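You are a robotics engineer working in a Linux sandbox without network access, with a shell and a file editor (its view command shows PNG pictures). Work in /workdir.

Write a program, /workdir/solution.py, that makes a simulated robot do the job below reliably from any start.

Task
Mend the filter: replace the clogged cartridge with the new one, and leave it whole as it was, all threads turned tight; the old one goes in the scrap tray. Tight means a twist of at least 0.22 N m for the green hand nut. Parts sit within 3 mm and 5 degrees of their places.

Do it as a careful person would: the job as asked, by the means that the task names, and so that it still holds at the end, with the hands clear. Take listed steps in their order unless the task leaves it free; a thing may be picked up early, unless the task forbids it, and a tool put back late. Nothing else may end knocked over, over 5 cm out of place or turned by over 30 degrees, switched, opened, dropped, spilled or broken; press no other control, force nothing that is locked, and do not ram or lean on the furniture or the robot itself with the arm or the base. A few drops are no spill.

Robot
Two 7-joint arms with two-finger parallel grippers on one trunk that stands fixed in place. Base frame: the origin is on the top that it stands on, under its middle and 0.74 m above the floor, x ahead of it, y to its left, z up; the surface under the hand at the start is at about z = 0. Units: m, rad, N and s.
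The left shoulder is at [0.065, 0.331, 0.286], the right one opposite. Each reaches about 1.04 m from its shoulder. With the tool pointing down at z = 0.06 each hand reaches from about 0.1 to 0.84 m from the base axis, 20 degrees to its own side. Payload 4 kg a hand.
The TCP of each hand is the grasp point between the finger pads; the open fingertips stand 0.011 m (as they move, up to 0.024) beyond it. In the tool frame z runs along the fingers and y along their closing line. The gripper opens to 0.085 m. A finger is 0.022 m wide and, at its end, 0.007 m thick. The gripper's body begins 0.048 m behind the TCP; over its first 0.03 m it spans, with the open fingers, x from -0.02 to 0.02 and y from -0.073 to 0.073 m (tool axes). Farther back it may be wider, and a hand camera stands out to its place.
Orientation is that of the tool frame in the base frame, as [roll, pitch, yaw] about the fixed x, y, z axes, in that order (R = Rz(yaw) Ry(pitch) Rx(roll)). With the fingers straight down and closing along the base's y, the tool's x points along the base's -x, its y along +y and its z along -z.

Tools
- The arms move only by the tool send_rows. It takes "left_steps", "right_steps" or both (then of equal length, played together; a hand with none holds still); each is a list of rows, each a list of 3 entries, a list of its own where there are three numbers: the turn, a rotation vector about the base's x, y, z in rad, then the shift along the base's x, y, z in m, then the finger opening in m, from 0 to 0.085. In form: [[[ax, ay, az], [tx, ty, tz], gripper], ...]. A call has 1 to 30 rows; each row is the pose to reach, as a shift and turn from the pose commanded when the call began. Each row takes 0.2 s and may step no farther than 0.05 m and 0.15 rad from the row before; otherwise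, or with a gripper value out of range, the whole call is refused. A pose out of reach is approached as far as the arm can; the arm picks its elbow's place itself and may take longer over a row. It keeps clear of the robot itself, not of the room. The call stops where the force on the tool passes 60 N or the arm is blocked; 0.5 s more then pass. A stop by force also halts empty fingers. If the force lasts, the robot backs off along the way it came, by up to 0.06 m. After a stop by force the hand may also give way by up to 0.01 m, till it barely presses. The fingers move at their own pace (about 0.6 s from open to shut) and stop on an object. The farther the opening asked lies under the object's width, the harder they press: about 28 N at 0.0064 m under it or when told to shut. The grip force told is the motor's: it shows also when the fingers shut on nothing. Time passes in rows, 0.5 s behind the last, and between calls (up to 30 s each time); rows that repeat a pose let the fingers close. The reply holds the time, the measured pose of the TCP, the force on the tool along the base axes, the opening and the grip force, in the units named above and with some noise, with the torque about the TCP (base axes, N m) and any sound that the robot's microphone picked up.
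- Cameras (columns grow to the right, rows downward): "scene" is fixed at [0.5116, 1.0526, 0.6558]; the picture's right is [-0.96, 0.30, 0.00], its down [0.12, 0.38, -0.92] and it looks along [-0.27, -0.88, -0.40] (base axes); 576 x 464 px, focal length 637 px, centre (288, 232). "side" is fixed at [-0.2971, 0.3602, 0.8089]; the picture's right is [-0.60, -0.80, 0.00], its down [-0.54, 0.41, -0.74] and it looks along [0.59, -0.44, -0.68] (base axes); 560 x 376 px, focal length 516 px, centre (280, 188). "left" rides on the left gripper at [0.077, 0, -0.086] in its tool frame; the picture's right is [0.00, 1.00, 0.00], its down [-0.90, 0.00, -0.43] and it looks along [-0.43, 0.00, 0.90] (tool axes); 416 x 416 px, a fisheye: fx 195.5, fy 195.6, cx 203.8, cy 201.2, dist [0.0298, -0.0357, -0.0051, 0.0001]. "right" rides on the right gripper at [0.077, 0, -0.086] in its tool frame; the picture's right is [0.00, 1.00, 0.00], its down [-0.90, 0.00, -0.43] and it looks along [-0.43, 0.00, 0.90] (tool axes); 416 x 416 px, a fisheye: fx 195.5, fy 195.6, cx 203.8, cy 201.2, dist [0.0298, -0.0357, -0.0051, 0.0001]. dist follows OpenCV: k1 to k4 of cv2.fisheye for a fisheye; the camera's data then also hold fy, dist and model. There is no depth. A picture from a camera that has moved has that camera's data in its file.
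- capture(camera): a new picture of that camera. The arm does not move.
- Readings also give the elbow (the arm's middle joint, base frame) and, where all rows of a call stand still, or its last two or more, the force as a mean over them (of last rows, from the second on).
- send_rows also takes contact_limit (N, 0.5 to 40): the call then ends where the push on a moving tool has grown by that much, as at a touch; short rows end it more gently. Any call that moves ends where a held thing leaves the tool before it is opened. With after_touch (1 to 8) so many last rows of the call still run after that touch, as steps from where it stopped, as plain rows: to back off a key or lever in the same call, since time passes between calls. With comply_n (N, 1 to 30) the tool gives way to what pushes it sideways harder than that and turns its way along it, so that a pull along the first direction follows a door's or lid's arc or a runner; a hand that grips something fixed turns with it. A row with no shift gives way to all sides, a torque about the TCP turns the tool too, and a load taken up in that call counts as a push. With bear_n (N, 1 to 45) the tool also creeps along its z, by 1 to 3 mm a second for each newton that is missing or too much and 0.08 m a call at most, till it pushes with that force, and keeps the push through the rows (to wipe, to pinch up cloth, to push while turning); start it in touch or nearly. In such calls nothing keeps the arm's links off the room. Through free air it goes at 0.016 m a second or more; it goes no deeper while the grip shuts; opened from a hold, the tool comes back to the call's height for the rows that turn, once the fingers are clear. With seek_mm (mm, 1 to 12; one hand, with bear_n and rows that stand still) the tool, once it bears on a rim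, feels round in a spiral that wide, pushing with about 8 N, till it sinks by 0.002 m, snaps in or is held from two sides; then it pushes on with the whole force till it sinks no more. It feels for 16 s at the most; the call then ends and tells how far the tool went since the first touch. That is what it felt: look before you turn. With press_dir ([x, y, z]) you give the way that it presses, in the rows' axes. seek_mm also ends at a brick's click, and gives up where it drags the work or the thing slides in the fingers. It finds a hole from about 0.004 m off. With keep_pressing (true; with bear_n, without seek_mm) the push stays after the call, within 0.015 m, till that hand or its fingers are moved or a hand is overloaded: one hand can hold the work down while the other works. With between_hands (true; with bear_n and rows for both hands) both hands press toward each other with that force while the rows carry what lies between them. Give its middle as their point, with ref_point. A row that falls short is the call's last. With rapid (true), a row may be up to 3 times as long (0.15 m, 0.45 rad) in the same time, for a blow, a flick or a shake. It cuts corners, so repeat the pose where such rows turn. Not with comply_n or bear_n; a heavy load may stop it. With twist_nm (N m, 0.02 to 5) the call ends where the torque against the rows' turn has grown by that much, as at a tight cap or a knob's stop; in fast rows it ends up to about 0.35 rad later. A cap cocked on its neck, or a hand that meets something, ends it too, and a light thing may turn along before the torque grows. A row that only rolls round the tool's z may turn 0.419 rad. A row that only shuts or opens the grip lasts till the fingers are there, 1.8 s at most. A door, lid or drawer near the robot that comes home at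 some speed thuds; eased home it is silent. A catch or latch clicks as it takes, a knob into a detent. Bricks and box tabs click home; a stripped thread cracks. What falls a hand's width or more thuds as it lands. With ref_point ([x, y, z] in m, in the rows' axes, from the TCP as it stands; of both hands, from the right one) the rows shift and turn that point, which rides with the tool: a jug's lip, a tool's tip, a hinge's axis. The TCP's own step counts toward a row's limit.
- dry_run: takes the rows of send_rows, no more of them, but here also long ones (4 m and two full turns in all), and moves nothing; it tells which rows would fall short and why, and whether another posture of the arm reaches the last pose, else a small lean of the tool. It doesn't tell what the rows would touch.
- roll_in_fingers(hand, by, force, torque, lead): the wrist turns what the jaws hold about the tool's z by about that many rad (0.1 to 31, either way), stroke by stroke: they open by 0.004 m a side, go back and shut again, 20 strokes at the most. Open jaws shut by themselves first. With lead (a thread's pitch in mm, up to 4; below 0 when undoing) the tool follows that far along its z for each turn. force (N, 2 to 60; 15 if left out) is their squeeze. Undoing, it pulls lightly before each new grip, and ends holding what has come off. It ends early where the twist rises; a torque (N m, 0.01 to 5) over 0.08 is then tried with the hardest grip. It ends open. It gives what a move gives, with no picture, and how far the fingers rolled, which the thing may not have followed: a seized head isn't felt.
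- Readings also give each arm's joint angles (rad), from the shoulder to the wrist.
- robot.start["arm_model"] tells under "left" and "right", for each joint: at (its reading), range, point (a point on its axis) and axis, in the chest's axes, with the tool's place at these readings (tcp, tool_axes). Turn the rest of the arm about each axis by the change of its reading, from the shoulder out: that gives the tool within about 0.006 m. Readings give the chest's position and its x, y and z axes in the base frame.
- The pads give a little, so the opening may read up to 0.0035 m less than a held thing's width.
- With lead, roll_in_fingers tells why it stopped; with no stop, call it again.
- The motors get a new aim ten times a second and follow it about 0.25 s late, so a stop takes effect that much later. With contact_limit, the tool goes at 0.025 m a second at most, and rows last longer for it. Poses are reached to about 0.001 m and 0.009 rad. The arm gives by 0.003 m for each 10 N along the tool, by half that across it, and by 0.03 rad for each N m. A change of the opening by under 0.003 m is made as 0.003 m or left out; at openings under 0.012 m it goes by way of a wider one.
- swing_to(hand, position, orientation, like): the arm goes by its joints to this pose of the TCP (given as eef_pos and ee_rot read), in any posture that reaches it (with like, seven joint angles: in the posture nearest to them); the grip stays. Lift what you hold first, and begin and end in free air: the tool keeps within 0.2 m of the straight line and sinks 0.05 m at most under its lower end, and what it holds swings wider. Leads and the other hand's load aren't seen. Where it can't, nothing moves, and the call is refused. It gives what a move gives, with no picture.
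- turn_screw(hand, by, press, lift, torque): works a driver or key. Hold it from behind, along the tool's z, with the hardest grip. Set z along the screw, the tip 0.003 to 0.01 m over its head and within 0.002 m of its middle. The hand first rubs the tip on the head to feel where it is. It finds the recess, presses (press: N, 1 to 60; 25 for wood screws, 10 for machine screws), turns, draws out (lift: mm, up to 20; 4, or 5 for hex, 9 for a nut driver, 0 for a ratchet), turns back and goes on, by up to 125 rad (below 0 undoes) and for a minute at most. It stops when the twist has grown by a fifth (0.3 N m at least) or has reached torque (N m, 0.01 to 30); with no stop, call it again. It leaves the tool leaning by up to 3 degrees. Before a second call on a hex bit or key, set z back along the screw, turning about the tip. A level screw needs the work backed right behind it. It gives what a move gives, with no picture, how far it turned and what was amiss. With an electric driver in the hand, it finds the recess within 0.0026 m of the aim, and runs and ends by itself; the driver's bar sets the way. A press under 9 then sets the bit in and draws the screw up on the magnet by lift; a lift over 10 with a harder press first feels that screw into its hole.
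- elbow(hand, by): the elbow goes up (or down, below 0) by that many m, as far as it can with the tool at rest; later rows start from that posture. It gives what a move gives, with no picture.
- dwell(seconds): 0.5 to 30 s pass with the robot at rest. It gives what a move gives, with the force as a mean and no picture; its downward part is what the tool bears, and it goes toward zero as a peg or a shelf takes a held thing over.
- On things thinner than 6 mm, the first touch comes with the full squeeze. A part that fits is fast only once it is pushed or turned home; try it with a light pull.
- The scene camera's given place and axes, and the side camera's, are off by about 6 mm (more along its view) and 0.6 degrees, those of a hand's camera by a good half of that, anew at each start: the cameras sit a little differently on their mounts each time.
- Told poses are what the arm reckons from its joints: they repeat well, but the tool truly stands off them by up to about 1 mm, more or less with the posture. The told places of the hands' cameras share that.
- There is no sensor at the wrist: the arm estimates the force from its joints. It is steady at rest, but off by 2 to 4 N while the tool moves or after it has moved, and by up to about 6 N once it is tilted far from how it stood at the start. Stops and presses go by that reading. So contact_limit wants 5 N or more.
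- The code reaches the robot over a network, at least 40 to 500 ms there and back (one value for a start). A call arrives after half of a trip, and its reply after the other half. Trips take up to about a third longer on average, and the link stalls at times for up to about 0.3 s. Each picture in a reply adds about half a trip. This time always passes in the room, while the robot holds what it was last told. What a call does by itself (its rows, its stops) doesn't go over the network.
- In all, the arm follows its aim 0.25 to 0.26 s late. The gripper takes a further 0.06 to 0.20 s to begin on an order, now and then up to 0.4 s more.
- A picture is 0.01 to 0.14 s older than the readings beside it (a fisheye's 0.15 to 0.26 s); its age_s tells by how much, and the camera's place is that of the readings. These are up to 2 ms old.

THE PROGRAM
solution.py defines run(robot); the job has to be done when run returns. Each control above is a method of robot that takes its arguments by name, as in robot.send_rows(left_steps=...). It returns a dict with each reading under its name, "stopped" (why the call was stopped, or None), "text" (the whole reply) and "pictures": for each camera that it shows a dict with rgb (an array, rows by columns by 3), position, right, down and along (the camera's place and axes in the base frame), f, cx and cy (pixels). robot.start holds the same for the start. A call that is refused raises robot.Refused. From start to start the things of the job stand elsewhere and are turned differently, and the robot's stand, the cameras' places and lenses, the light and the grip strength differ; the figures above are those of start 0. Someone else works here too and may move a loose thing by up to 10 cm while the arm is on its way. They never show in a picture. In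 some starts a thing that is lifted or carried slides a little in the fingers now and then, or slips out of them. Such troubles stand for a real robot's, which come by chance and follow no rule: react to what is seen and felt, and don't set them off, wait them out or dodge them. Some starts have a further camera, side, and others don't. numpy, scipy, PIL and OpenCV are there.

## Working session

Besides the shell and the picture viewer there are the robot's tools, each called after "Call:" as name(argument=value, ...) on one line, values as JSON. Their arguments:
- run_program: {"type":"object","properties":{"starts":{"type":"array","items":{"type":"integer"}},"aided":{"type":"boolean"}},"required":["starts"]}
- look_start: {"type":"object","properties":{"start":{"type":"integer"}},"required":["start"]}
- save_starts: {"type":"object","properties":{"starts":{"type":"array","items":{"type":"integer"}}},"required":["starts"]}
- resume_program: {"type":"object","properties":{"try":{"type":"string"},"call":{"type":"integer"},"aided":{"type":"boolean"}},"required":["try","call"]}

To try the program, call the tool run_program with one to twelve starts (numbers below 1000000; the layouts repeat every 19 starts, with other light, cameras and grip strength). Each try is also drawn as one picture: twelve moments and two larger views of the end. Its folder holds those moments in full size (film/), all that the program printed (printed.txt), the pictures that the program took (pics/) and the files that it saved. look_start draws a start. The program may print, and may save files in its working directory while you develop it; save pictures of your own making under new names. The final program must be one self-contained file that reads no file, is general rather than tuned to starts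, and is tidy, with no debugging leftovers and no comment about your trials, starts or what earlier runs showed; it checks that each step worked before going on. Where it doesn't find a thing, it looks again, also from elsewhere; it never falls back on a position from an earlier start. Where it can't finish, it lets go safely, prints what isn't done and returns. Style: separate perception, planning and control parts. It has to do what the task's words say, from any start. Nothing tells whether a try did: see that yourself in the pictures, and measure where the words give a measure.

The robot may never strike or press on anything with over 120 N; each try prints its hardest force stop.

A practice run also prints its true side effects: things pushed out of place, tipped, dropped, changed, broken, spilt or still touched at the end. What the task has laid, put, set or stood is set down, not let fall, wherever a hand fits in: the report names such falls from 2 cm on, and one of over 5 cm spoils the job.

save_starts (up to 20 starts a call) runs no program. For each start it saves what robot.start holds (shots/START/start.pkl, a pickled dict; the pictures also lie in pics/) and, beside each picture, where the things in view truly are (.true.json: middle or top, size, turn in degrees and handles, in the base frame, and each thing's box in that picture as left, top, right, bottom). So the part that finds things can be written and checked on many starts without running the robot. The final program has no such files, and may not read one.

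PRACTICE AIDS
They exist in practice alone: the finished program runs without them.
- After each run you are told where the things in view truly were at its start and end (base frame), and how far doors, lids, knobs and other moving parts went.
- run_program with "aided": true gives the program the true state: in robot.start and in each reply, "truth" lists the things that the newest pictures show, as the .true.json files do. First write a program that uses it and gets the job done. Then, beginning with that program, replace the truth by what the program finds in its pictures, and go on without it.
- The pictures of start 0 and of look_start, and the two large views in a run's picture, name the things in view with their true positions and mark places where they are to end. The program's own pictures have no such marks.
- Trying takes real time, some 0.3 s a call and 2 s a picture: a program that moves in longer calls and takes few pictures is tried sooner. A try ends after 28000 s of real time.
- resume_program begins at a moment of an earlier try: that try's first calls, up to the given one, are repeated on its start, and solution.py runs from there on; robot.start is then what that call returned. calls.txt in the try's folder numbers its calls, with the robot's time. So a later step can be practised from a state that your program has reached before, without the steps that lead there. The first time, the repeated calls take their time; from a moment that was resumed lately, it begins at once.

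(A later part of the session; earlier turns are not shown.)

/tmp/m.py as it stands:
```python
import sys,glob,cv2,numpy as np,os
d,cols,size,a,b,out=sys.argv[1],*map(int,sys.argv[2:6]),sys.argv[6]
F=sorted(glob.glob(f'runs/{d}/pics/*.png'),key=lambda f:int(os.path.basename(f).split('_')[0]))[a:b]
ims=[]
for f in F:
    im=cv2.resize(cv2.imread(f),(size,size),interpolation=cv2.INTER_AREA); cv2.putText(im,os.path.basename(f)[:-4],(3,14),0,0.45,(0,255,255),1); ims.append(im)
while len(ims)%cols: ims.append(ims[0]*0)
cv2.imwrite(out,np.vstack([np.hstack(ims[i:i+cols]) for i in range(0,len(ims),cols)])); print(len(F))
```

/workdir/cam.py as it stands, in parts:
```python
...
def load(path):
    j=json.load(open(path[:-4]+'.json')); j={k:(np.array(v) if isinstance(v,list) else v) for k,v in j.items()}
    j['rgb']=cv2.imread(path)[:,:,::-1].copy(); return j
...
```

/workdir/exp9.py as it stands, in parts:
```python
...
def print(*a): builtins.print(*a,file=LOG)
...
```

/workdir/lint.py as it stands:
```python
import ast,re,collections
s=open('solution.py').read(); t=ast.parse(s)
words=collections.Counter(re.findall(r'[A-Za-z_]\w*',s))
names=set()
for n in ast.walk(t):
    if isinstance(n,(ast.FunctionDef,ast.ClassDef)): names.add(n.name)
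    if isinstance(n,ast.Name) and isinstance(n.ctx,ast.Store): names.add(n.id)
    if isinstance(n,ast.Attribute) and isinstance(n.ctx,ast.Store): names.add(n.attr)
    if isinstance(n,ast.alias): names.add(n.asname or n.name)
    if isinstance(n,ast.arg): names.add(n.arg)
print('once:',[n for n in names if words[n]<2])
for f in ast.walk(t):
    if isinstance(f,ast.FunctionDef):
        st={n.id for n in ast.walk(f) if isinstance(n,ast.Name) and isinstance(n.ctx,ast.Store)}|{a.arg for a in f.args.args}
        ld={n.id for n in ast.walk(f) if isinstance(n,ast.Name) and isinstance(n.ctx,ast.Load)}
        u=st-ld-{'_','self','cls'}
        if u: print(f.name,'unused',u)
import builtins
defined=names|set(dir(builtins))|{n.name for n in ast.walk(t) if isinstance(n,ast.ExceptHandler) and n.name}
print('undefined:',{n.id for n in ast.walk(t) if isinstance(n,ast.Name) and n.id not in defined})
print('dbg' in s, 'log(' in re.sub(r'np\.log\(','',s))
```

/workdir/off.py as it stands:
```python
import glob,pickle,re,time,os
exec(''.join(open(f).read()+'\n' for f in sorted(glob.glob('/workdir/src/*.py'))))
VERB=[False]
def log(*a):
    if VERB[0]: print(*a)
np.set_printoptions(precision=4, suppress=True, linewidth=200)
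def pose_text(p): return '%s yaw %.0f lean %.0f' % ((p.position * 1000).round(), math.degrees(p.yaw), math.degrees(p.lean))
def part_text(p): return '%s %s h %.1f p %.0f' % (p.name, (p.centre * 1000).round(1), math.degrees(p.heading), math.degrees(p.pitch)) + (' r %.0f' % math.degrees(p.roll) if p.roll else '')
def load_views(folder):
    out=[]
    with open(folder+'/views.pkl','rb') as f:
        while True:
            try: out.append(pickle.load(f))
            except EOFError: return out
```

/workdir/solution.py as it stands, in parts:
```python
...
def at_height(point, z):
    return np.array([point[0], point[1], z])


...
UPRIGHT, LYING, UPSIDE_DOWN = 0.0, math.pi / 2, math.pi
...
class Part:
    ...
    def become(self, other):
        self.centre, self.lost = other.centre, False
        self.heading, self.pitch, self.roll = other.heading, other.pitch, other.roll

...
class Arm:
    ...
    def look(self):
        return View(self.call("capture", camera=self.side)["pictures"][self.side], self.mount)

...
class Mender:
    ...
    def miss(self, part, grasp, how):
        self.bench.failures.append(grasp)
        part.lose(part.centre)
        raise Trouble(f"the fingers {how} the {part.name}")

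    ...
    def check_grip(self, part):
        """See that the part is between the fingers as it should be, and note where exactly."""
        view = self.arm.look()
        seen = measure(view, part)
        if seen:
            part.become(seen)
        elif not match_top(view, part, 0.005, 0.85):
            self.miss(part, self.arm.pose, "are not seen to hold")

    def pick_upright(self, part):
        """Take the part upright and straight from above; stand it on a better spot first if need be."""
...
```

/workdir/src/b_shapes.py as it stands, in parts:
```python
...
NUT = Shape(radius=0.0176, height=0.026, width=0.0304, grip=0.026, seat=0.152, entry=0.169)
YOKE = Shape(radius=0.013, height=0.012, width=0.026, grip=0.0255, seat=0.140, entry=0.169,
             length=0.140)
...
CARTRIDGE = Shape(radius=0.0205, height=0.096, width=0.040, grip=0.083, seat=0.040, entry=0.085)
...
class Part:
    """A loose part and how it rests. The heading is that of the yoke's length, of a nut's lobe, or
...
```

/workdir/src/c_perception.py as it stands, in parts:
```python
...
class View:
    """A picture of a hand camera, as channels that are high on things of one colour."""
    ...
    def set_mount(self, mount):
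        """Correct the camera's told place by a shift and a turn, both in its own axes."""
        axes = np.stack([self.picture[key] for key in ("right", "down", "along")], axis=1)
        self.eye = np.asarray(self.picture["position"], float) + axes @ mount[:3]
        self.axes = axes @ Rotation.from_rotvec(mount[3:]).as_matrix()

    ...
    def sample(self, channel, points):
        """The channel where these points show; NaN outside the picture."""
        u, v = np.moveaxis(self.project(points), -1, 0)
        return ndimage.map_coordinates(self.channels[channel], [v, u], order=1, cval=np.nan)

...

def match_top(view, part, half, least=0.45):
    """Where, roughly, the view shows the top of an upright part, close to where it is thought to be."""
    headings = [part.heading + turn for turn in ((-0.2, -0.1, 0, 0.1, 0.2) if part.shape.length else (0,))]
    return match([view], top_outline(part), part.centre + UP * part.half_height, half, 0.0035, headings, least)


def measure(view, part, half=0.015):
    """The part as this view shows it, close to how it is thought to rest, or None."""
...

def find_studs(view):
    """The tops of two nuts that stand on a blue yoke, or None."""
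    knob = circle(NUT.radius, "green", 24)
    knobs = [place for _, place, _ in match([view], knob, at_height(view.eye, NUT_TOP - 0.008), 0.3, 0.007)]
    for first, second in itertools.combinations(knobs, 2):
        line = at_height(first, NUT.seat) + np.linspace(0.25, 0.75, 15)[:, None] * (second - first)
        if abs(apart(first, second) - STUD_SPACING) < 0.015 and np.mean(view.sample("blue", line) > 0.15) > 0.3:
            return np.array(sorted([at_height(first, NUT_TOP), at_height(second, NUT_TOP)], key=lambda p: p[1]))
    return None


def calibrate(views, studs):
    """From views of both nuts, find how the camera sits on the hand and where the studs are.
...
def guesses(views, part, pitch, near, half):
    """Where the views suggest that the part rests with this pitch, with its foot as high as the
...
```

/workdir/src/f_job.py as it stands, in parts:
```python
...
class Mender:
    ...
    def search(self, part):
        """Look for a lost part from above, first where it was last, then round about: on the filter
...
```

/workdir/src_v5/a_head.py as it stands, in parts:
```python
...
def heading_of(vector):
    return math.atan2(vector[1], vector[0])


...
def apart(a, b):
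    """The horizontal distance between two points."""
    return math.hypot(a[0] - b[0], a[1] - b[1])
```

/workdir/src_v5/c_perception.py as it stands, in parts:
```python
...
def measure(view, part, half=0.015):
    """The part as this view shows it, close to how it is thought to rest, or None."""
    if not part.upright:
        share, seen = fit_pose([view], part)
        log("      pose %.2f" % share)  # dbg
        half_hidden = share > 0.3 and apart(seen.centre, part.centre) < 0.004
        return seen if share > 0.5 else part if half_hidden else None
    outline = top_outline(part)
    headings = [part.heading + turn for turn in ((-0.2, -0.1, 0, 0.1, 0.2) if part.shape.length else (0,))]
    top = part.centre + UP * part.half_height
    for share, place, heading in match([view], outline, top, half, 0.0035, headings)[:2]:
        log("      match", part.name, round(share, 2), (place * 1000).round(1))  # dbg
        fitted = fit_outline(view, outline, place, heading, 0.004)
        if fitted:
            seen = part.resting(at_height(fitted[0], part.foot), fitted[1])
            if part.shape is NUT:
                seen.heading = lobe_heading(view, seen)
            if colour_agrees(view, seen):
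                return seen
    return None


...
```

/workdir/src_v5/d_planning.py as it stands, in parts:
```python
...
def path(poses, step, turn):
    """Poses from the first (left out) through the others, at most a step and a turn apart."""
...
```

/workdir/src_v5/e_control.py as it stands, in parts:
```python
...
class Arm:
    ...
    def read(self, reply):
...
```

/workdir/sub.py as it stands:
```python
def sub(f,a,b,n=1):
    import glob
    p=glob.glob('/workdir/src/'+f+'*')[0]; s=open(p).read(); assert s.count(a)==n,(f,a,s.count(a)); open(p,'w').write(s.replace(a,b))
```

View /workdir/v/a.png

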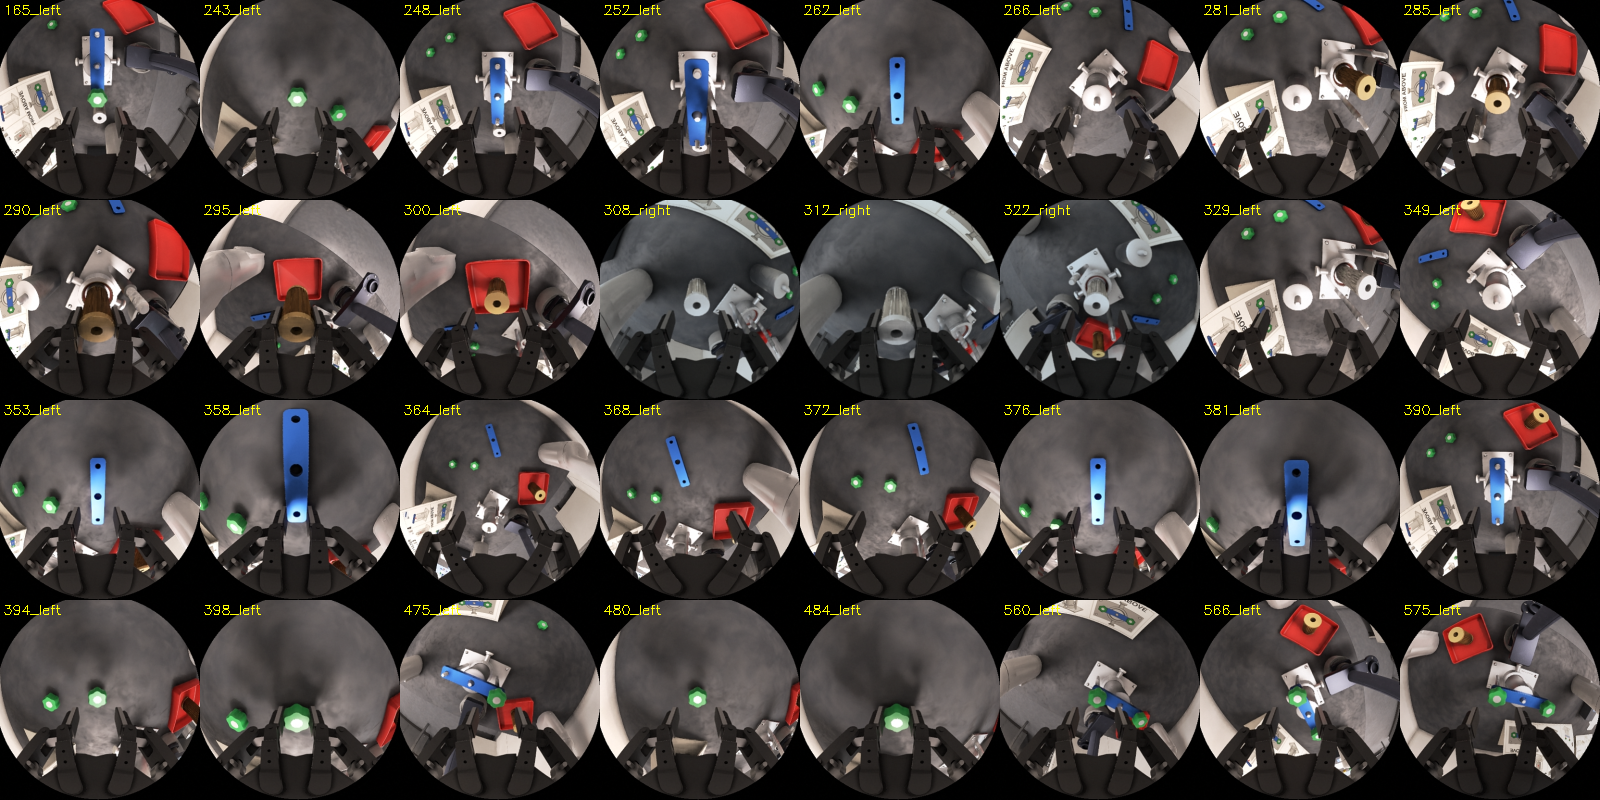

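```bash
cd /workdir && cat > t33.py <<'E'
from off import *
import warnings,collections; warnings.simplefilter('ignore')
from multiprocessing import Pool
SH=(0,0.008,-0.008,0.012,-0.012,0.02,-0.02,0.03,-0.03,0.045,-0.045,0.056,-0.056,0.075,-0.075)
def job(f):
    L=open(f).read().splitlines(); R=None; out=[]
    for i,l in enumerate(L):
        m=re.search(r'in hand ([a-z ]+) \[(.*?)\] h (\S+) p 0 -> (.*)',l)
        p=[x for x in L[max(0,i-5):i] if ' pic ' in x]
        if m and m[1]!='bell' and p and abs(float(p[-1].split()[0])-float(l.split()[0]))<0.3:
            R=R or {r['n']:r for r in load_views(os.path.dirname(f))}
            v=R[int(p[-1].split()[-1])]; view=View(v['picture'],v['mount'])
            c=np.array(m[2].split(),float)/1000; h=math.radians(float(m[3])); kind=m[1].split()[-1]
            shape={'yoke':YOKE,'nut':NUT,'cartridge':CARTRIDGE}[kind]
            col={'yoke':'blue','nut':'green','cartridge':'brown' if 'clog' in m[1] else 'light'}[kind]
            for s in SH if kind=='yoke' else (0,):
                part=Part(m[1],shape,col,c+s*v['axes'][:,0]*[1,1,0],h)
                old=bool(measure(view,part) or match_top(view,part,0.005,0.85))
                found=match_top(view,part,max(0.015,shape.length/3))
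                out.append((kind,s,old,apart(found[0][1],part.centre) if found else 1.0,found[0][0] if found else 0,f,l.split()[0]))
    return out
if __name__=='__main__':
    F=[f for f in sorted(glob.glob('runs/0*/log.txt')) if int(f.split('/')[1][:3])>=14]
    A=sum(Pool(8).map(job,F),[]); pickle.dump(A,open('/tmp/A.pkl','wb'))
    for k,s in dict.fromkeys((a[0],a[1]) for a in A):
        B=[a for a in A if a[:2]==(k,s)]; d=np.array([a[3] for a in B]); sh=np.array([a[4] for a in B])
        print(k,s,len(B),'old pass',sum(a[2] for a in B),'new pass',((d<0.007)&(sh>0.7)).sum(),'dist',np.percentile(d*1000,[0,50,95,100]).round(1),'share',np.percentile(sh,[0,50]).round(2))
    print([a for a in A if a[1]==0 and a[3]>0.005])
E
nproc; time python t33.py
```

```text
2
yoke 0 158 old pass 158 new pass 158 dist [0.  1.4 2.  2.8] share [0.85 1.  ]
yoke 0.008 158 old pass 158 new pass 32 dist [ 5.6  7.1  8.5 10.1] share [0.85 1.  ]
yoke -0.008 158 old pass 157 new pass 5 dist [6.3 8.4 9.9 9.9] share [0.85 0.99]
yoke 0.012 158 old pass 153 new pass 0 dist [ 9.8 11.3 12.7 13.2] share [0.85 1.  ]
yoke -0.012 158 old pass 155 new pass 0 dist [10.9 12.6 14.  14.1] share [0.85 1.  ]
yoke 0.02 158 old pass 149 new pass 0 dist [18.2 19.6 21.  21.4] share [0.85 0.99]
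yoke -0.02 158 old pass 133 new pass 0 dist [18.8 21.  22.4 22.4] share [0.85 1.  ]
yoke 0.03 158 old pass 35 new pass 0 dist [28.  29.4 30.8 32.7] share [0.85 1.  ]
yoke -0.03 158 old pass 54 new pass 0 dist [27.6 30.8 32.2 32.2] share [0.85 1.  ]
yoke 0.045 158 old pass 6 new pass 0 dist [42.6 44.8 47.6 47.8] share [0.85 0.99]
yoke -0.045 158 old pass 22 new pass 0 dist [42.6 47.6 47.6 47.9] share [0.85 1.  ]
yoke 0.056 158 old pass 1 new pass 0 dist [ 9.9 39.2 56.4 57.5] share [0.6 0.7]
yoke -0.056 158 old pass 1 new pass 0 dist [23.8 37.8 56.4 57.5] share [0.78 0.88]
yoke 0.075 158 old pass 0 new pass 0 dist [ 4.4 42.1 65.7 67.3] share [0.5  0.61]
yoke -0.075 158 old pass 0 new pass 0 dist [ 2.  47.6 56.4 67.3] share [0.5  0.64]
cartridge 0 138 old pass 138 new pass 138 dist [0.  1.4 2.  2.8] share [0.98 0.99]
nut 0 96 old pass 96 new pass 96 dist [0.  0.  1.4 2. ] share [0.78 0.99]
[]
real	2m40.001s
user	5m2.784s
sys	0m6.625s
```

```bash
cd /workdir && cp -r src src_v6 && PYTHONPATH=. python - <<'E'
from sub import sub
sub('c', '''def match_top(view, part, half, least=0.45):''', '''def match_top(view, part, half):''')
sub('c', '''half, 0.0035, headings, least)''', '''half, 0.0035, headings)''')
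sub('c', '''def find_studs(view):''', '''def measure_gripped(view, part):
    """The part as it shows between the fingers, or None if it has moved since it was measured. The
    yoke is looked for farther along, because its long edges look the same when it has."""
    seen = measure(view, part)
    for share, place, _ in match_top(view, part, max(0.015, part.shape.length / 3))[:1]:
        if apart(place, part.centre) < 0.007 and (seen or share > 0.7):
            return seen or part
    return None


def find_studs(view):''')
sub('f', '''        view = self.arm.look()
        seen = measure(view, part)
        log("  in hand", part_text(part), "->", seen and part_text(seen))  # dbg
        if seen:
            part.become(seen)
        elif not match_top(view, part, 0.005, 0.85):
            self.miss(part, self.arm.pose, "are not seen to hold")
''', '''        seen = measure_gripped(self.arm.look(), part)
        log("  in hand", part_text(part), "->", seen and part_text(seen))  # dbg
        if not seen:
            self.miss(part, self.arm.pose, "are not seen to hold")
        part.become(seen)
''')
E
sed -i 's/The$/The/; s/yoke is looked for farther along, because its long edges look the same when it has\./long edges of the yoke would hide a small move, so its best match in a wide window decides./' src/c_perception.py
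grep -n "def measure_gripped" -A9 src/c_perception.py
cat > t34.py <<'E'
from off import *
import json, warnings; warnings.simplefilter('ignore')
from PIL import Image
def view(d,n):
    f=f'runs/{d}/pics/'+n
    p=json.load(open(f+'.json')); p={k:(np.array(v) if isinstance(v,list) else v) for k,v in p.items()}; p['rgb']=np.array(Image.open(f+'.png').convert('RGB'))
    return View(p,np.zeros(6))
yoke=Part('yoke',YOKE,'blue',np.zeros(3))
for d,a,b in (('033_start146','346_left','350_left'),('037_start183','353_left','358_left'),('037_start183','376_left','381_left'),('036_start174','340_left','344_left')):
    v=view(d,a); g=guesses([v],yoke,UPRIGHT,at_height(v.eye,0),0.1)[0][1]; g=measure(v,g)
    r=measure_gripped(view(d,b),g); print(d,b,part_text(g),'->',r and part_text(r), '| truly', part_text(guesses([view(d,b)],yoke,UPRIGHT,at_height(g.centre,0),0.1)[0][1]))
E
python t34.py; python build.py final && cp solution.py final_v4.py && python lint.py; awk 'length>120' solution.py | wc -l
```

```text
294:def measure_gripped(view, part):
295-    """The part as it shows between the fingers, or None if it has moved since it was measured. The
296-    long edges of the yoke would hide a small move, so its best match in a wide window decides."""
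297-    seen = measure(view, part)
298-    for share, place, _ in match_top(view, part, max(0.015, part.shape.length / 3))[:1]:
299-        if apart(place, part.centre) < 0.007 and (seen or share > 0.7):
300-            return seen or part
301-    return None
302-
303-
033_start146 350_left yoke [ 197.3 -274.     6. ] h 135.7 p 0 -> None | truly yoke [ 138.5 -220.8    6. ] h 138.0 p 0
037_start183 358_left yoke [ 237.2 -206.3    6. ] h 135.0 p 0 -> None | truly yoke [ 282.  -248.3    6. ] h 138.0 p 0
037_start183 381_left yoke [ 279.4 -247.7    6. ] h 135.6 p 0 -> yoke [ 279.1 -246.8    6. ] h 135.2 p 0 | truly yoke [ 279.4 -247.7    6. ] h 138.0 p 0
036_start174 344_left yoke [311.2 283.3   6. ] h 89.9 p 0 -> yoke [312.1 284.1   6. ] h 89.7 p 0 | truly yoke [314.  283.3   6. ] h 90.0 p 0
final 1723 lines
once: ['run', '__add__']
match unused {'total'}
undefined: set()
False False
0
```

Call:
run_program(starts=[191,192,193,194,195,196,197,198,199,200,201,202])

```text
start 191: the program ran to its end; ended at 1118 s after 526 calls; force stops 0; side effects: none; picture: runs/038_start191/film.png
truly, at the start (base frame, m): new cartridge middle [0.27, 0.219, 0.048], turned 87.0 degrees; filter bell middle [0.189, 0.07, 0.101], turned -90.0 degrees; clamp yoke middle [0.189, 0.07, 0.146], turned -90.0 degrees; green hand nut middle [0.189, 0.126, 0.165], turned -90.0 degrees; green hand nut middle [0.189, 0.014, 0.165], turned -90.0 degrees; scrap tray top [0.133, -0.161, 0.004], turned 97.0 degrees; filter leaflet middle [0.462, 0.175, 0.133], turned -84.0 degrees
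truly, at the end (base frame, m): new cartridge middle [0.189, 0.07, 0.088], turned 57.0 degrees; filter bell middle [0.189, 0.07, 0.1], turned -106.0 degrees; clamp yoke middle [0.19, 0.07, 0.146], turned -90.0 degrees; green hand nut middle [0.189, 0.126, 0.165], turned -60.0 degrees; green hand nut middle [0.189, 0.014, 0.165], turned -132.0 degrees; clogged cartridge middle [0.127, -0.16, 0.052], turned -91.0 degrees; scrap tray top [0.133, -0.161, 0.004], turned 97.0 degrees
The filter is mended.

start 192: the program ran to its end; ended at 915 s after 508 calls; force stops 0; side effects: none; picture: runs/038_start192/film.png
truly, at the start (base frame, m): new cartridge middle [0.228, 0.16, 0.048], turned -36.0 degrees; filter bell middle [0.139, 0.02, 0.101], turned -90.0 degrees; clamp yoke middle [0.139, 0.02, 0.146], turned -90.0 degrees; green hand nut middle [0.139, 0.076, 0.165], turned -90.0 degrees; green hand nut middle [0.139, -0.036, 0.165], turned -90.0 degrees; scrap tray top [0.269, -0.095, 0.004], turned 89.0 degrees; filter leaflet middle [0.428, 0.256, 0.133], turned -86.0 degrees; scrap tray middle [0.269, -0.095, 0.018], turned -91.0 degrees
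truly, at the end (base frame, m): new cartridge middle [0.138, 0.02, 0.088], turned -111.0 degrees; filter bell middle [0.138, 0.02, 0.1], turned -105.0 degrees; clamp yoke middle [0.139, 0.02, 0.146], turned -90.0 degrees; green hand nut middle [0.139, 0.076, 0.165], turned 170.0 degrees; green hand nut middle [0.139, -0.036, 0.165], turned -133.0 degrees; clogged cartridge middle [0.273, -0.095, 0.052], turned -90.0 degrees; scrap tray top [0.269, -0.095, 0.004], turned 89.0 degrees
The filter is mended.

start 193: the program ran to its end; ended at 951 s after 538 calls; force stops 0; side effects: none; picture: runs/038_start193/film.png
truly, at the start (base frame, m): new cartridge middle [0.284, 0.1, 0.048], turned 138.0 degrees; filter bell middle [0.189, -0.03, 0.101], turned -90.0 degrees; clamp yoke middle [0.189, -0.03, 0.146], turned -90.0 degrees; green hand nut middle [0.189, 0.026, 0.165], turned -90.0 degrees; green hand nut middle [0.189, -0.086, 0.165], turned -90.0 degrees; scrap tray top [0.34, -0.118, 0.004], turned 57.0 degrees; filter leaflet middle [0.472, 0.207, 0.133], turned -87.0 degrees; scrap tray middle [0.34, -0.118, 0.018], turned -123.0 degrees
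truly, at the end (base frame, m): new cartridge middle [0.189, -0.03, 0.088], turned 122.0 degrees; filter bell middle [0.188, -0.03, 0.1], turned -90.0 degrees; clamp yoke middle [0.189, -0.03, 0.146], turned 89.0 degrees; green hand nut middle [0.189, 0.026, 0.165], turned -135.0 degrees; green hand nut middle [0.189, -0.086, 0.165], turned 167.0 degrees; clogged cartridge middle [0.342, -0.121, 0.052], turned -90.0 degrees; scrap tray top [0.34, -0.118, 0.004], turned 57.0 degrees
truly, parts that move: mailer right inner wall turns from 90 (shut) to 0 (open) degrees: 0 at the start, 0 to 0 on the way, 0 at the end; mailer right lid wing turns from 90 (shut) to 0 (open) degrees: 0 at the start, 0 to 0 on the way, 0 at the end; mailer right wall top turns from 90 (shut) to 0 (open) degrees: 0 at the start, 0 to 0 on the way, 0 at the end; mailer right back ear turns from 90 (shut) to 0 (open) degrees: 0 at the start, 0 to 0 on the way, 0 at the end; mailer right outer wall turns from 90 (shut) to 0 (open) degrees: -0 at the start, -0 to -0 on the way, -0 at the end; mailer right front ear turns from 90 (shut) to 0 (open) degrees: -0 at the start, -0 to -0 on the way, -0 at the end; mailer back wall turns from 90 (shut) to 0 (open) degrees: -0 at the start, -0 to -0 on the way, -0 at the end; mailer lid turns from 90 (shut) to 0 (open) degrees: -0 at the start, -0 to -0 on the way, -0 at the end
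Trouble: the fingers did not close on the yoke.
The filter is mended.

start 194: the program ran to its end; ended at 958 s after 513 calls; force stops 0; side effects: none; picture: runs/038_start194/film.png
truly, at the start (base frame, m): new cartridge middle [0.089, 0.076, 0.048], turned 141.0 degrees; filter bell middle [0.189, 0.02, 0.101], turned -90.0 degrees; clamp yoke middle [0.189, 0.02, 0.146], turned -90.0 degrees; green hand nut middle [0.189, 0.076, 0.165], turned -90.0 degrees; green hand nut middle [0.189, -0.036, 0.165], turned -90.0 degrees; scrap tray top [0.203, -0.202, 0.004], turned 118.0 degrees; filter leaflet middle [0.421, 0.179, 0.133], turned -88.0 degrees; scrap tray middle [0.203, -0.202, 0.018], turned -62.0 degrees
truly, at the end (base frame, m): new cartridge middle [0.189, 0.021, 0.088], turned 21.0 degrees; filter bell middle [0.189, 0.019, 0.1], turned -105.0 degrees; clamp yoke middle [0.189, 0.019, 0.146], turned -90.0 degrees; green hand nut middle [0.189, 0.076, 0.165], turned -131.0 degrees; green hand nut middle [0.189, -0.036, 0.165], turned -138.0 degrees; clogged cartridge middle [0.203, -0.206, 0.052], turned -110.0 degrees; scrap tray top [0.203, -0.202, 0.004], turned 118.0 degrees
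The filter is mended.

start 195: the program ran to its end; ended at 1064 s after 530 calls; force stops 0; side effects: none; picture: runs/038_start195/film.png
truly, at the start (base frame, m): new cartridge middle [0.192, 0.224, 0.048], turned -124.0 degrees; filter bell middle [0.189, -0.03, 0.101], turned -90.0 degrees; clamp yoke middle [0.189, -0.03, 0.146], turned -90.0 degrees; green hand nut middle [0.189, 0.026, 0.165], turned -90.0 degrees; green hand nut middle [0.189, -0.086, 0.165], turned -90.0 degrees; scrap tray top [0.211, -0.273, 0.004], turned 87.0 degrees; filter leaflet middle [0.424, 0.252, 0.133], turned -87.0 degrees; scrap tray middle [0.211, -0.273, 0.018], turned -93.0 degrees
truly, at the end (base frame, m): new cartridge middle [0.189, -0.03, 0.088], turned -139.0 degrees; filter bell middle [0.19, -0.03, 0.1], turned -105.0 degrees; clamp yoke middle [0.189, -0.029, 0.146], turned -90.0 degrees; green hand nut middle [0.189, 0.026, 0.165], turned -138.0 degrees; green hand nut middle [0.189, -0.086, 0.165], turned -142.0 degrees; clogged cartridge middle [0.208, -0.276, 0.052], turned -106.0 degrees; scrap tray top [0.211, -0.273, 0.004], turned 87.0 degrees
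truly, parts that move: mailer right inner wall turns from 90 (shut) to 0 (open) degrees: 0 at the start, 0 to 0 on the way, 0 at the end; mailer right wall top turns from 90 (shut) to 0 (open) degrees: 0 at the start, 0 to 0 on the way, 0 at the end
The filter is mended.

start 196: the program ran to its end; ended at 1032 s after 522 calls; force stops 0; side effects: none; picture: runs/038_start196/film.png
truly, at the start (base frame, m): new cartridge middle [0.321, 0.136, 0.048], turned 69.0 degrees; filter bell middle [0.189, 0.07, 0.101], turned -90.0 degrees; clamp yoke middle [0.189, 0.07, 0.146], turned -90.0 degrees; green hand nut middle [0.189, 0.126, 0.165], turned -90.0 degrees; green hand nut middle [0.189, 0.014, 0.165], turned -90.0 degrees; scrap tray top [0.206, -0.124, 0.004], turned 97.0 degrees; filter leaflet middle [0.522, 0.199, 0.133], turned -94.0 degrees; scrap tray middle [0.206, -0.124, 0.018], turned -83.0 degrees
truly, at the end (base frame, m): new cartridge middle [0.19, 0.07, 0.088], turned 70.0 degrees; filter bell middle [0.19, 0.07, 0.1], turned -90.0 degrees; clamp yoke middle [0.189, 0.071, 0.146], turned -90.0 degrees; green hand nut middle [0.189, 0.126, 0.165], turned -137.0 degrees; green hand nut middle [0.189, 0.014, 0.165], turned -134.0 degrees; clogged cartridge middle [0.204, -0.127, 0.052], turned -106.0 degrees; scrap tray top [0.206, -0.124, 0.004], turned 97.0 degrees
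truly, parts that move: mailer right inner wall turns from 90 (shut) to 0 (open) degrees: 0 at the start, 0 to 0 on the way, 0 at the end; mailer right lid wing turns from 90 (shut) to 0 (open) degrees: 0 at the start, 0 to 0 on the way, 0 at the end; mailer right wall top turns from 90 (shut) to 0 (open) degrees: 0 at the start, 0 to 0 on the way, 0 at the end; mailer right back ear turns from 90 (shut) to 0 (open) degrees: 0 at the start, 0 to 0 on the way, 0 at the end
The filter is mended.

start 197: the program ran to its end; ended at 1072 s after 512 calls; force stops 0; side effects: none; picture: runs/038_start197/film.png
truly, at the start (base frame, m): new cartridge middle [0.186, 0.186, 0.048], turned -166.0 degrees; filter bell middle [0.189, -0.03, 0.101], turned -90.0 degrees; clamp yoke middle [0.189, -0.03, 0.146], turned -90.0 degrees; green hand nut middle [0.189, 0.026, 0.165], turned -90.0 degrees; green hand nut middle [0.189, -0.086, 0.165], turned -90.0 degrees; scrap tray top [0.211, -0.225, 0.004], turned 68.0 degrees; filter leaflet middle [0.46, 0.198, 0.133], turned -98.0 degrees; scrap tray middle [0.211, -0.225, 0.018], turned -112.0 degrees
truly, at the end (base frame, m): new cartridge middle [0.19, -0.03, 0.088], turned -166.0 degrees; filter bell middle [0.189, -0.031, 0.1], turned -91.0 degrees; clamp yoke middle [0.189, -0.03, 0.146], turned -90.0 degrees; green hand nut middle [0.189, 0.026, 0.165], turned -72.0 degrees; green hand nut middle [0.189, -0.086, 0.165], turned -138.0 degrees; clogged cartridge middle [0.213, -0.227, 0.052], turned -106.0 degrees; scrap tray top [0.211, -0.225, 0.004], turned 68.0 degrees
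truly, parts that move: mailer right inner wall turns from 90 (shut) to 0 (open) degrees: 0 at the start, 0 to 0 on the way, 0 at the end
The filter is mended.

start 198: the program ran to its end; ended at 1112 s after 533 calls; force stops 0; side effects: none; picture: runs/038_start198/film.png
truly, at the start (base frame, m): new cartridge middle [0.157, -0.246, 0.048], turned 153.0 degrees; filter bell middle [0.111, -0.07, 0.101], turned 90.0 degrees; clamp yoke middle [0.111, -0.07, 0.146], turned 90.0 degrees; green hand nut middle [0.111, -0.126, 0.165], turned 90.0 degrees; green hand nut middle [0.111, -0.014, 0.165], turned 90.0 degrees; scrap tray top [0.181, 0.138, 0.004], turned -113.0 degrees; label middle [0.155, -0.575, 0.075], turned 90.0 degrees
truly, at the end (base frame, m): new cartridge middle [0.111, -0.071, 0.088], turned 45.0 degrees; filter bell middle [0.111, -0.07, 0.1], turned 119.0 degrees; clamp yoke middle [0.112, -0.071, 0.146], turned 90.0 degrees; green hand nut middle [0.111, -0.126, 0.165], turned -47.0 degrees; green hand nut middle [0.111, -0.014, 0.165], turned -46.0 degrees; clogged cartridge middle [0.183, 0.14, 0.052], turned 90.0 degrees; scrap tray top [0.181, 0.138, 0.004], turned -113.0 degrees
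The filter is mended.

start 199: the program ran to its end; ended at 997 s after 508 calls; force stops 0; side effects: none; picture: runs/038_start199/film.png
truly, at the start (base frame, m): new cartridge middle [0.162, 0.231, 0.048], turned 64.0 degrees; filter bell middle [0.189, 0.07, 0.101], turned -90.0 degrees; clamp yoke middle [0.189, 0.07, 0.146], turned -90.0 degrees; green hand nut middle [0.189, 0.126, 0.165], turned -90.0 degrees; green hand nut middle [0.189, 0.014, 0.165], turned -90.0 degrees; scrap tray top [0.331, -0.134, 0.004], turned 112.0 degrees; filter leaflet middle [0.456, 0.218, 0.133], turned -78.0 degrees; scrap tray middle [0.331, -0.134, 0.018], turned -68.0 degrees
truly, at the end (base frame, m): new cartridge middle [0.188, 0.07, 0.088], turned 64.0 degrees; filter bell middle [0.189, 0.07, 0.1], turned -120.0 degrees; clamp yoke middle [0.19, 0.07, 0.146], turned -90.0 degrees; green hand nut middle [0.189, 0.126, 0.165], turned 179.0 degrees; green hand nut middle [0.189, 0.014, 0.165], turned 169.0 degrees; clogged cartridge middle [0.334, -0.136, 0.052], turned -91.0 degrees; scrap tray top [0.331, -0.134, 0.004], turned 112.0 degrees
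The filter is mended.

start 200: the program ran to its end; ended at 932 s after 513 calls; force stops 0; side effects: none; picture: runs/038_start200/film.png
truly, at the start (base frame, m): new cartridge middle [0.213, 0.279, 0.048], turned 68.0 degrees; filter bell middle [0.189, 0.02, 0.101], turned -90.0 degrees; clamp yoke middle [0.189, 0.02, 0.146], turned -90.0 degrees; green hand nut middle [0.189, 0.076, 0.165], turned -90.0 degrees; green hand nut middle [0.189, -0.036, 0.165], turned -90.0 degrees; scrap tray top [0.334, -0.143, 0.004], turned 85.0 degrees; scrap tray middle [0.334, -0.143, 0.018], turned -95.0 degrees; filter leaflet middle [0.472, 0.18, 0.133], turned -85.0 degrees
truly, at the end (base frame, m): new cartridge middle [0.189, 0.02, 0.088], turned 58.0 degrees; filter bell middle [0.189, 0.02, 0.1], turned -120.0 degrees; clamp yoke middle [0.189, 0.021, 0.146], turned -90.0 degrees; green hand nut middle [0.189, 0.076, 0.165], turned 149.0 degrees; green hand nut middle [0.189, -0.036, 0.165], turned 163.0 degrees; clogged cartridge middle [0.332, -0.143, 0.052], turned -91.0 degrees; scrap tray top [0.334, -0.143, 0.004], turned 85.0 degrees
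truly, parts that move: mailer right inner wall turns from 90 (shut) to 0 (open) degrees: 0 at the start, 0 to 0 on the way, 0 at the end
The filter is mended.

start 201: the program ran to its end; ended at 933 s after 522 calls; force stops 0; side effects: none; picture: runs/038_start201/film.png
truly, at the start (base frame, m): new cartridge middle [0.224, -0.007, 0.048], turned 88.0 degrees; filter bell middle [0.139, 0.02, 0.101], turned -90.0 degrees; clamp yoke middle [0.139, 0.02, 0.146], turned -90.0 degrees; green hand nut middle [0.139, 0.076, 0.165], turned -90.0 degrees; green hand nut middle [0.139, -0.036, 0.165], turned -90.0 degrees; scrap tray top [0.068, -0.155, 0.004], turned 84.0 degrees; filter leaflet middle [0.39, 0.119, 0.133], turned -87.0 degrees
truly, at the end (base frame, m): new cartridge middle [0.139, 0.02, 0.088], turned 73.0 degrees; filter bell middle [0.139, 0.02, 0.1], turned -127.0 degrees; clamp yoke middle [0.14, 0.02, 0.146], turned -90.0 degrees; green hand nut middle [0.139, 0.076, 0.165], turned 161.0 degrees; green hand nut middle [0.139, -0.036, 0.165], turned 166.0 degrees; clogged cartridge middle [0.067, -0.156, 0.052], turned 1.0 degrees; scrap tray top [0.068, -0.155, 0.004], turned 84.0 degrees
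Trouble: the bell slipped out of the fingers.
The filter is mended.

start 202: the program ran to its end; ended at 1057 s after 546 calls; force stops 0; side effects: none; picture: runs/038_start202/film.png
truly, at the start (base frame, m): new cartridge middle [0.133, 0.182, 0.048], turned 174.0 degrees; filter bell middle [0.139, 0.02, 0.101], turned -90.0 degrees; clamp yoke middle [0.139, 0.02, 0.146], turned -90.0 degrees; green hand nut middle [0.139, 0.076, 0.165], turned -90.0 degrees; green hand nut middle [0.139, -0.036, 0.165], turned -90.0 degrees; scrap tray top [0.034, -0.164, 0.004], turned 123.0 degrees; filter leaflet middle [0.393, 0.262, 0.133], turned -85.0 degrees
truly, at the end (base frame, m): new cartridge middle [0.14, 0.02, 0.088], turned -141.0 degrees; filter bell middle [0.139, 0.02, 0.1], turned -96.0 degrees; clamp yoke middle [0.139, 0.02, 0.146], turned -90.0 degrees; green hand nut middle [0.139, 0.076, 0.165], turned 161.0 degrees; green hand nut middle [0.139, -0.036, 0.165], turned -135.0 degrees; clogged cartridge middle [0.032, -0.166, 0.052], turned -168.0 degrees; scrap tray top [0.034, -0.164, 0.004], turned 123.0 degrees
Trouble: the fingers are not seen to hold the yoke.
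The filter is mended.
```

```bash
cd /workdir && python /tmp/m.py 038_start193 8 200 36 52 v/a.png; python /tmp/m.py 038_start201 8 200 24 48 v/b.png;  python /tmp/m.py 038_start202 8 200 36 52 v/c.png; python -c "
import cv2,numpy as np
cv2.imwrite('v/d.png',np.vstack([cv2.imread('v/%s.png'%k) for k in 'abc']))"
```

```text
16
24
16
```

View /workdir/v/d.png

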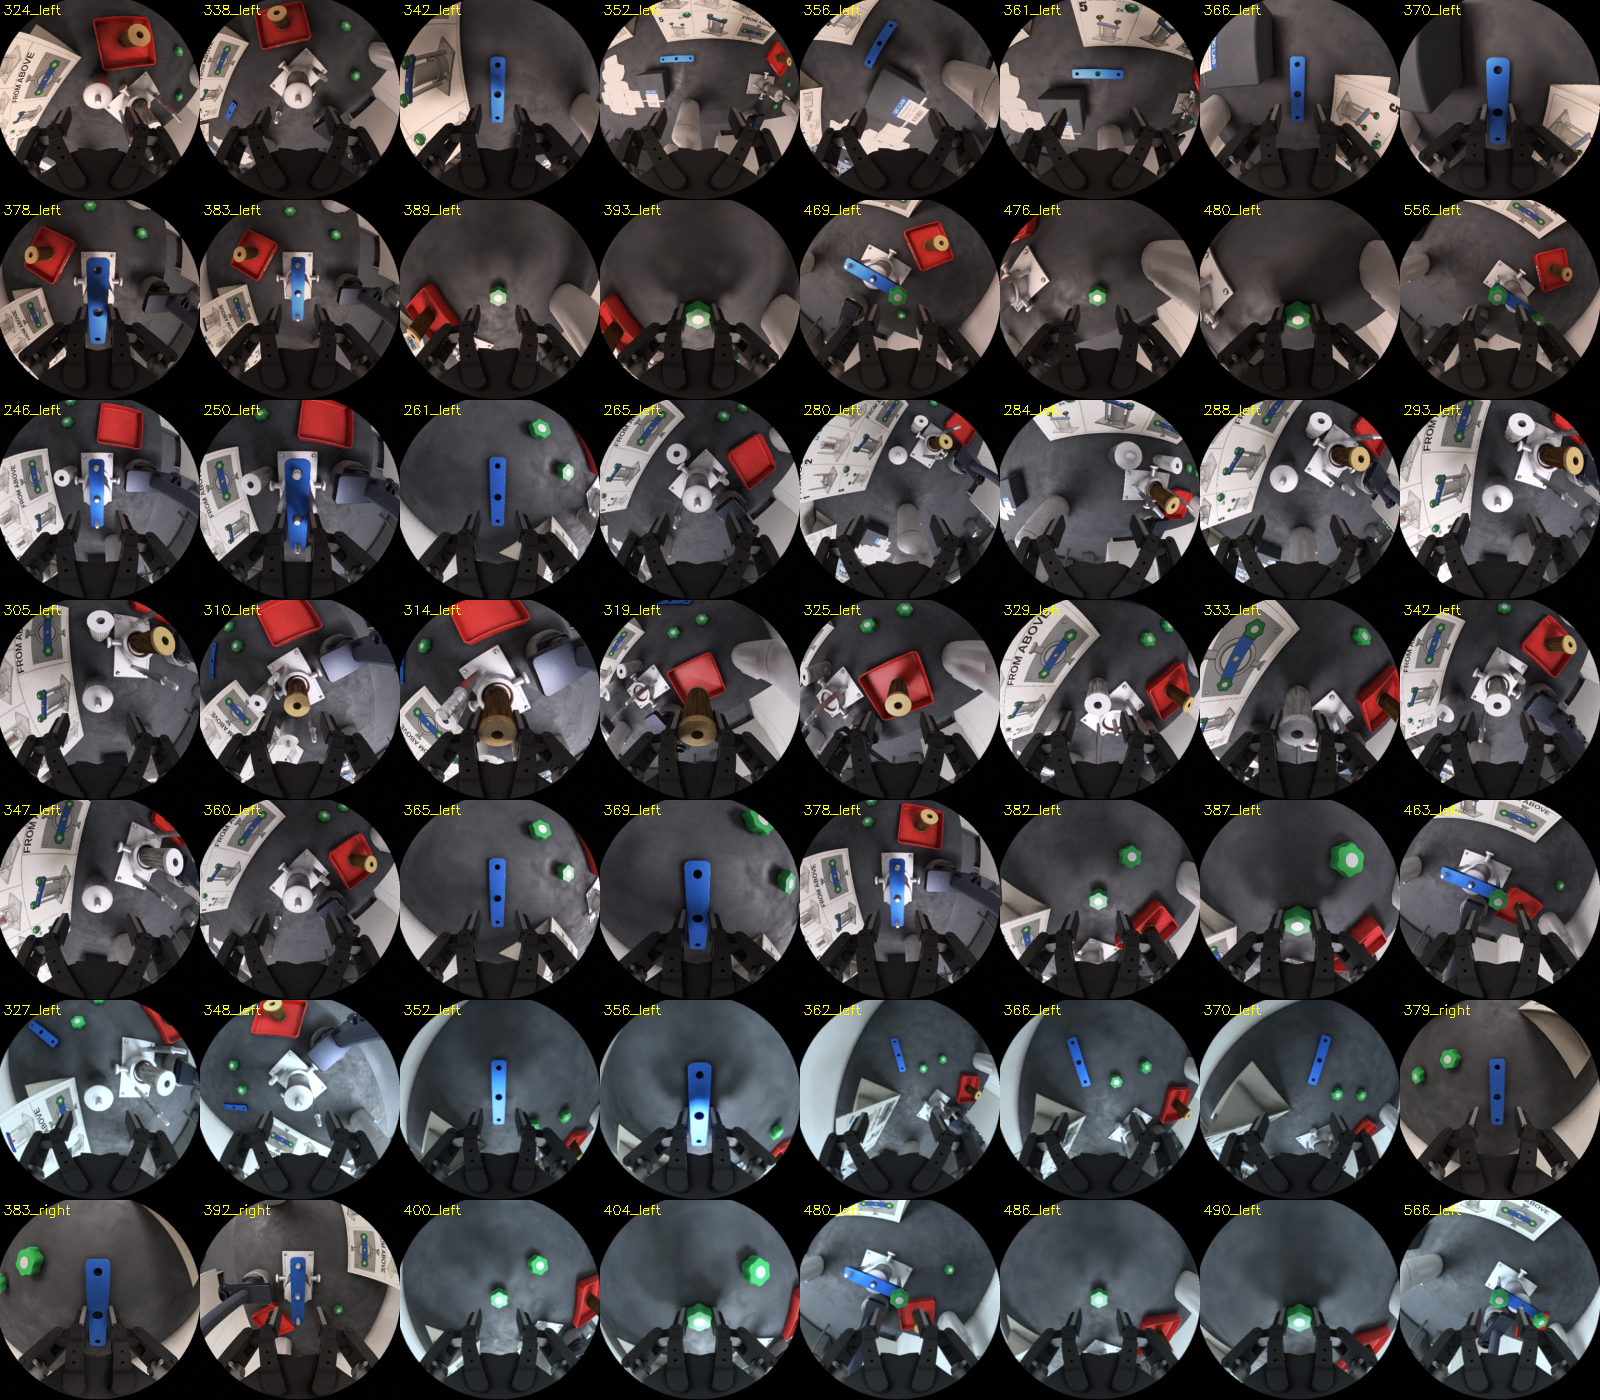

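```bash
cd /workdir && cat > t35.py <<'E'
from off import *
import json, warnings; warnings.simplefilter('ignore')
from PIL import Image
def view(d,n):
    f=f'runs/{d}/pics/'+n
    p=json.load(open(f+'.json')); p={k:(np.array(v) if isinstance(v,list) else v) for k,v in p.items()}; p['rgb']=np.array(Image.open(f+'.png').convert('RGB'))
    return View(p,np.zeros(6))
yoke=Part('yoke',YOKE,'blue',np.zeros(3))
if __name__=='__main__':
  VERB[0]=True
  for d,a,b in (('038_start202','352_left','356_left'),):
    v=view(d,a); g=guesses([v],yoke,UPRIGHT,at_height(v.eye,0),0.1)[0][1]; g=measure(v,g)
    w=view(d,b)
    r=measure_gripped(w,g); print(d,b,part_text(g),'->',r and part_text(r))
    print([(round(s,2),(p*1000).round(1),round(math.degrees(h))) for s,p,h in match_top(w,g,0.047)])
    print([(round(s,2),(p*1000).round(1),round(math.degrees(h))) for s,p,h in match_top(w,g,0.005)])
    ch=(np.clip(w.channels['blue']*300+100,0,255)).astype(np.uint8)
    cv2.imwrite('v/a.png',cv2.resize(np.hstack([w.picture['rgb'][...,::-1],np.dstack([ch]*3)]),None,fx=1.6,fy=1.6))
E
python t35.py
```

```text
      match yoke 0.88 [407.8 -97.4  12. ]
      fit blue agree 0.69 swell 0.7 px 0.91
      match yoke 0.71 [ 403.2 -101.    12. ]
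      fit blue agree 0.28 swell -0.9 px 0.65
038_start202 356_left yoke [407.4 -98.2   6. ] h 135.1 p 0 -> yoke [407.4 -98.2   6. ] h 135.1 p 0
[(0.71, array([ 403.2, -101. ,   12. ]), 141), (0.47, array([ 446.6, -137.4,   12. ]), 129)]
[(0.72, array([ 403.2, -101. ,   12. ]), 141)]
```

View /workdir/v/a.png

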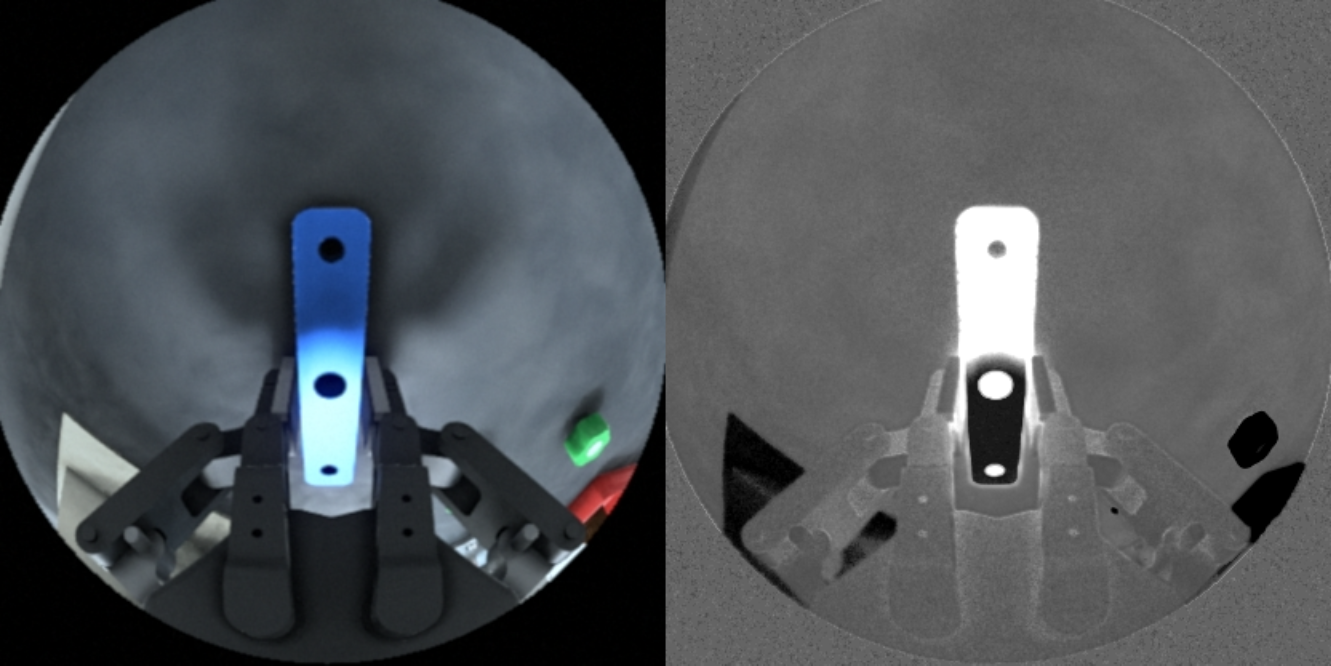

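```bash
cd /workdir && cat > t36.py <<'E'
from off import *
import json, warnings; warnings.simplefilter('ignore')
from PIL import Image
from multiprocessing import Pool
def load(f):
    p=json.load(open(f[:-4]+'.json')); p={k:(np.array(v) if isinstance(v,list) else v) for k,v in p.items()}; p['rgb']=np.array(Image.open(f).convert('RGB')); return p
def job(d):
    out=[]; M={}
    F=sorted(glob.glob(d+'/pics/*.png'),key=lambda f:int(os.path.basename(f).split('_')[0]))[4:]
    for f in F:
        side=f[:-4].split('_')[-1]; j=json.load(open(f[:-4]+'.json')); z=j['position'][2]
        if not (abs(z-0.1115)<0.003 or abs(z-0.2515)<0.003) or abs(j['along'][2]+0.902)>0.01: continue
        p=load(f); fwd=-at_height(p['along'],0); fwd/=np.linalg.norm(fwd)
        c=at_height(p['position']-0.077*fwd, 0.006 if z<0.2 else 0.146)
        v=View(p,np.zeros(6))
        if np.mean(v.sample('blue',c+np.linspace(0.025,0.045,5)[:,None]*fwd)>0.15)<0.6: continue
        if side not in M:
            V=[View(load(g),np.zeros(6)) for g in F[:17] if g.endswith(side+'.png') and int(os.path.basename(g)[:3])<70]
            high=[v for v in V if v.eye[2]>0.4]; close=[v for v in V if 0.29<v.eye[2]<0.33][:4]
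            try: M[side]=calibrate([high[0],*close,high[-1]],find_studs(high[0]))[0]
            except Exception: M[side]=np.zeros(6)
        v.set_mount(M[side]); part=Part('yoke',YOKE,'blue',c,heading_of(fwd))
        m=match_top(v,part,0.047)[:1]
        out.append((f,round(z,3),bool(measure(v,part)),round(m[0][0],2) if m else 0,round(apart(m[0][1],c)*1000,1) if m else 99,p,M[side],c,heading_of(fwd)))
    return out
if __name__=='__main__':
    D=[d for d in sorted(glob.glob('runs/0*')) if int(d[5:8]) in (24,25,33,35,36,37,38)]
    A=sum(Pool(2).map(job,D),[]); pickle.dump(A,open('/tmp/B.pkl','wb'))
    print(len(A), 'unmeasured',sum(not a[2] for a in A))
    for a in A:
        if a[3]<0.85 or a[4]>4: print(a[:5])
E
time python t36.py
```

```text
168 unmeasured 3
('runs/036_start169/pics/348_right.png', 0.111, False, 0.84, 4.2)
('runs/037_start179/pics/350_right.png', 0.112, True, 0.83, 3.1)
('runs/037_start180/pics/351_left.png', 0.113, True, 0.84, 2.0)
('runs/037_start183/pics/358_left.png', 0.112, False, 0.97, 59.4)
('runs/038_start202/pics/356_left.png', 0.113, False, 0.7, 5.0)
real	1m10.775s
user	2m1.482s
sys	0m2.148s
```

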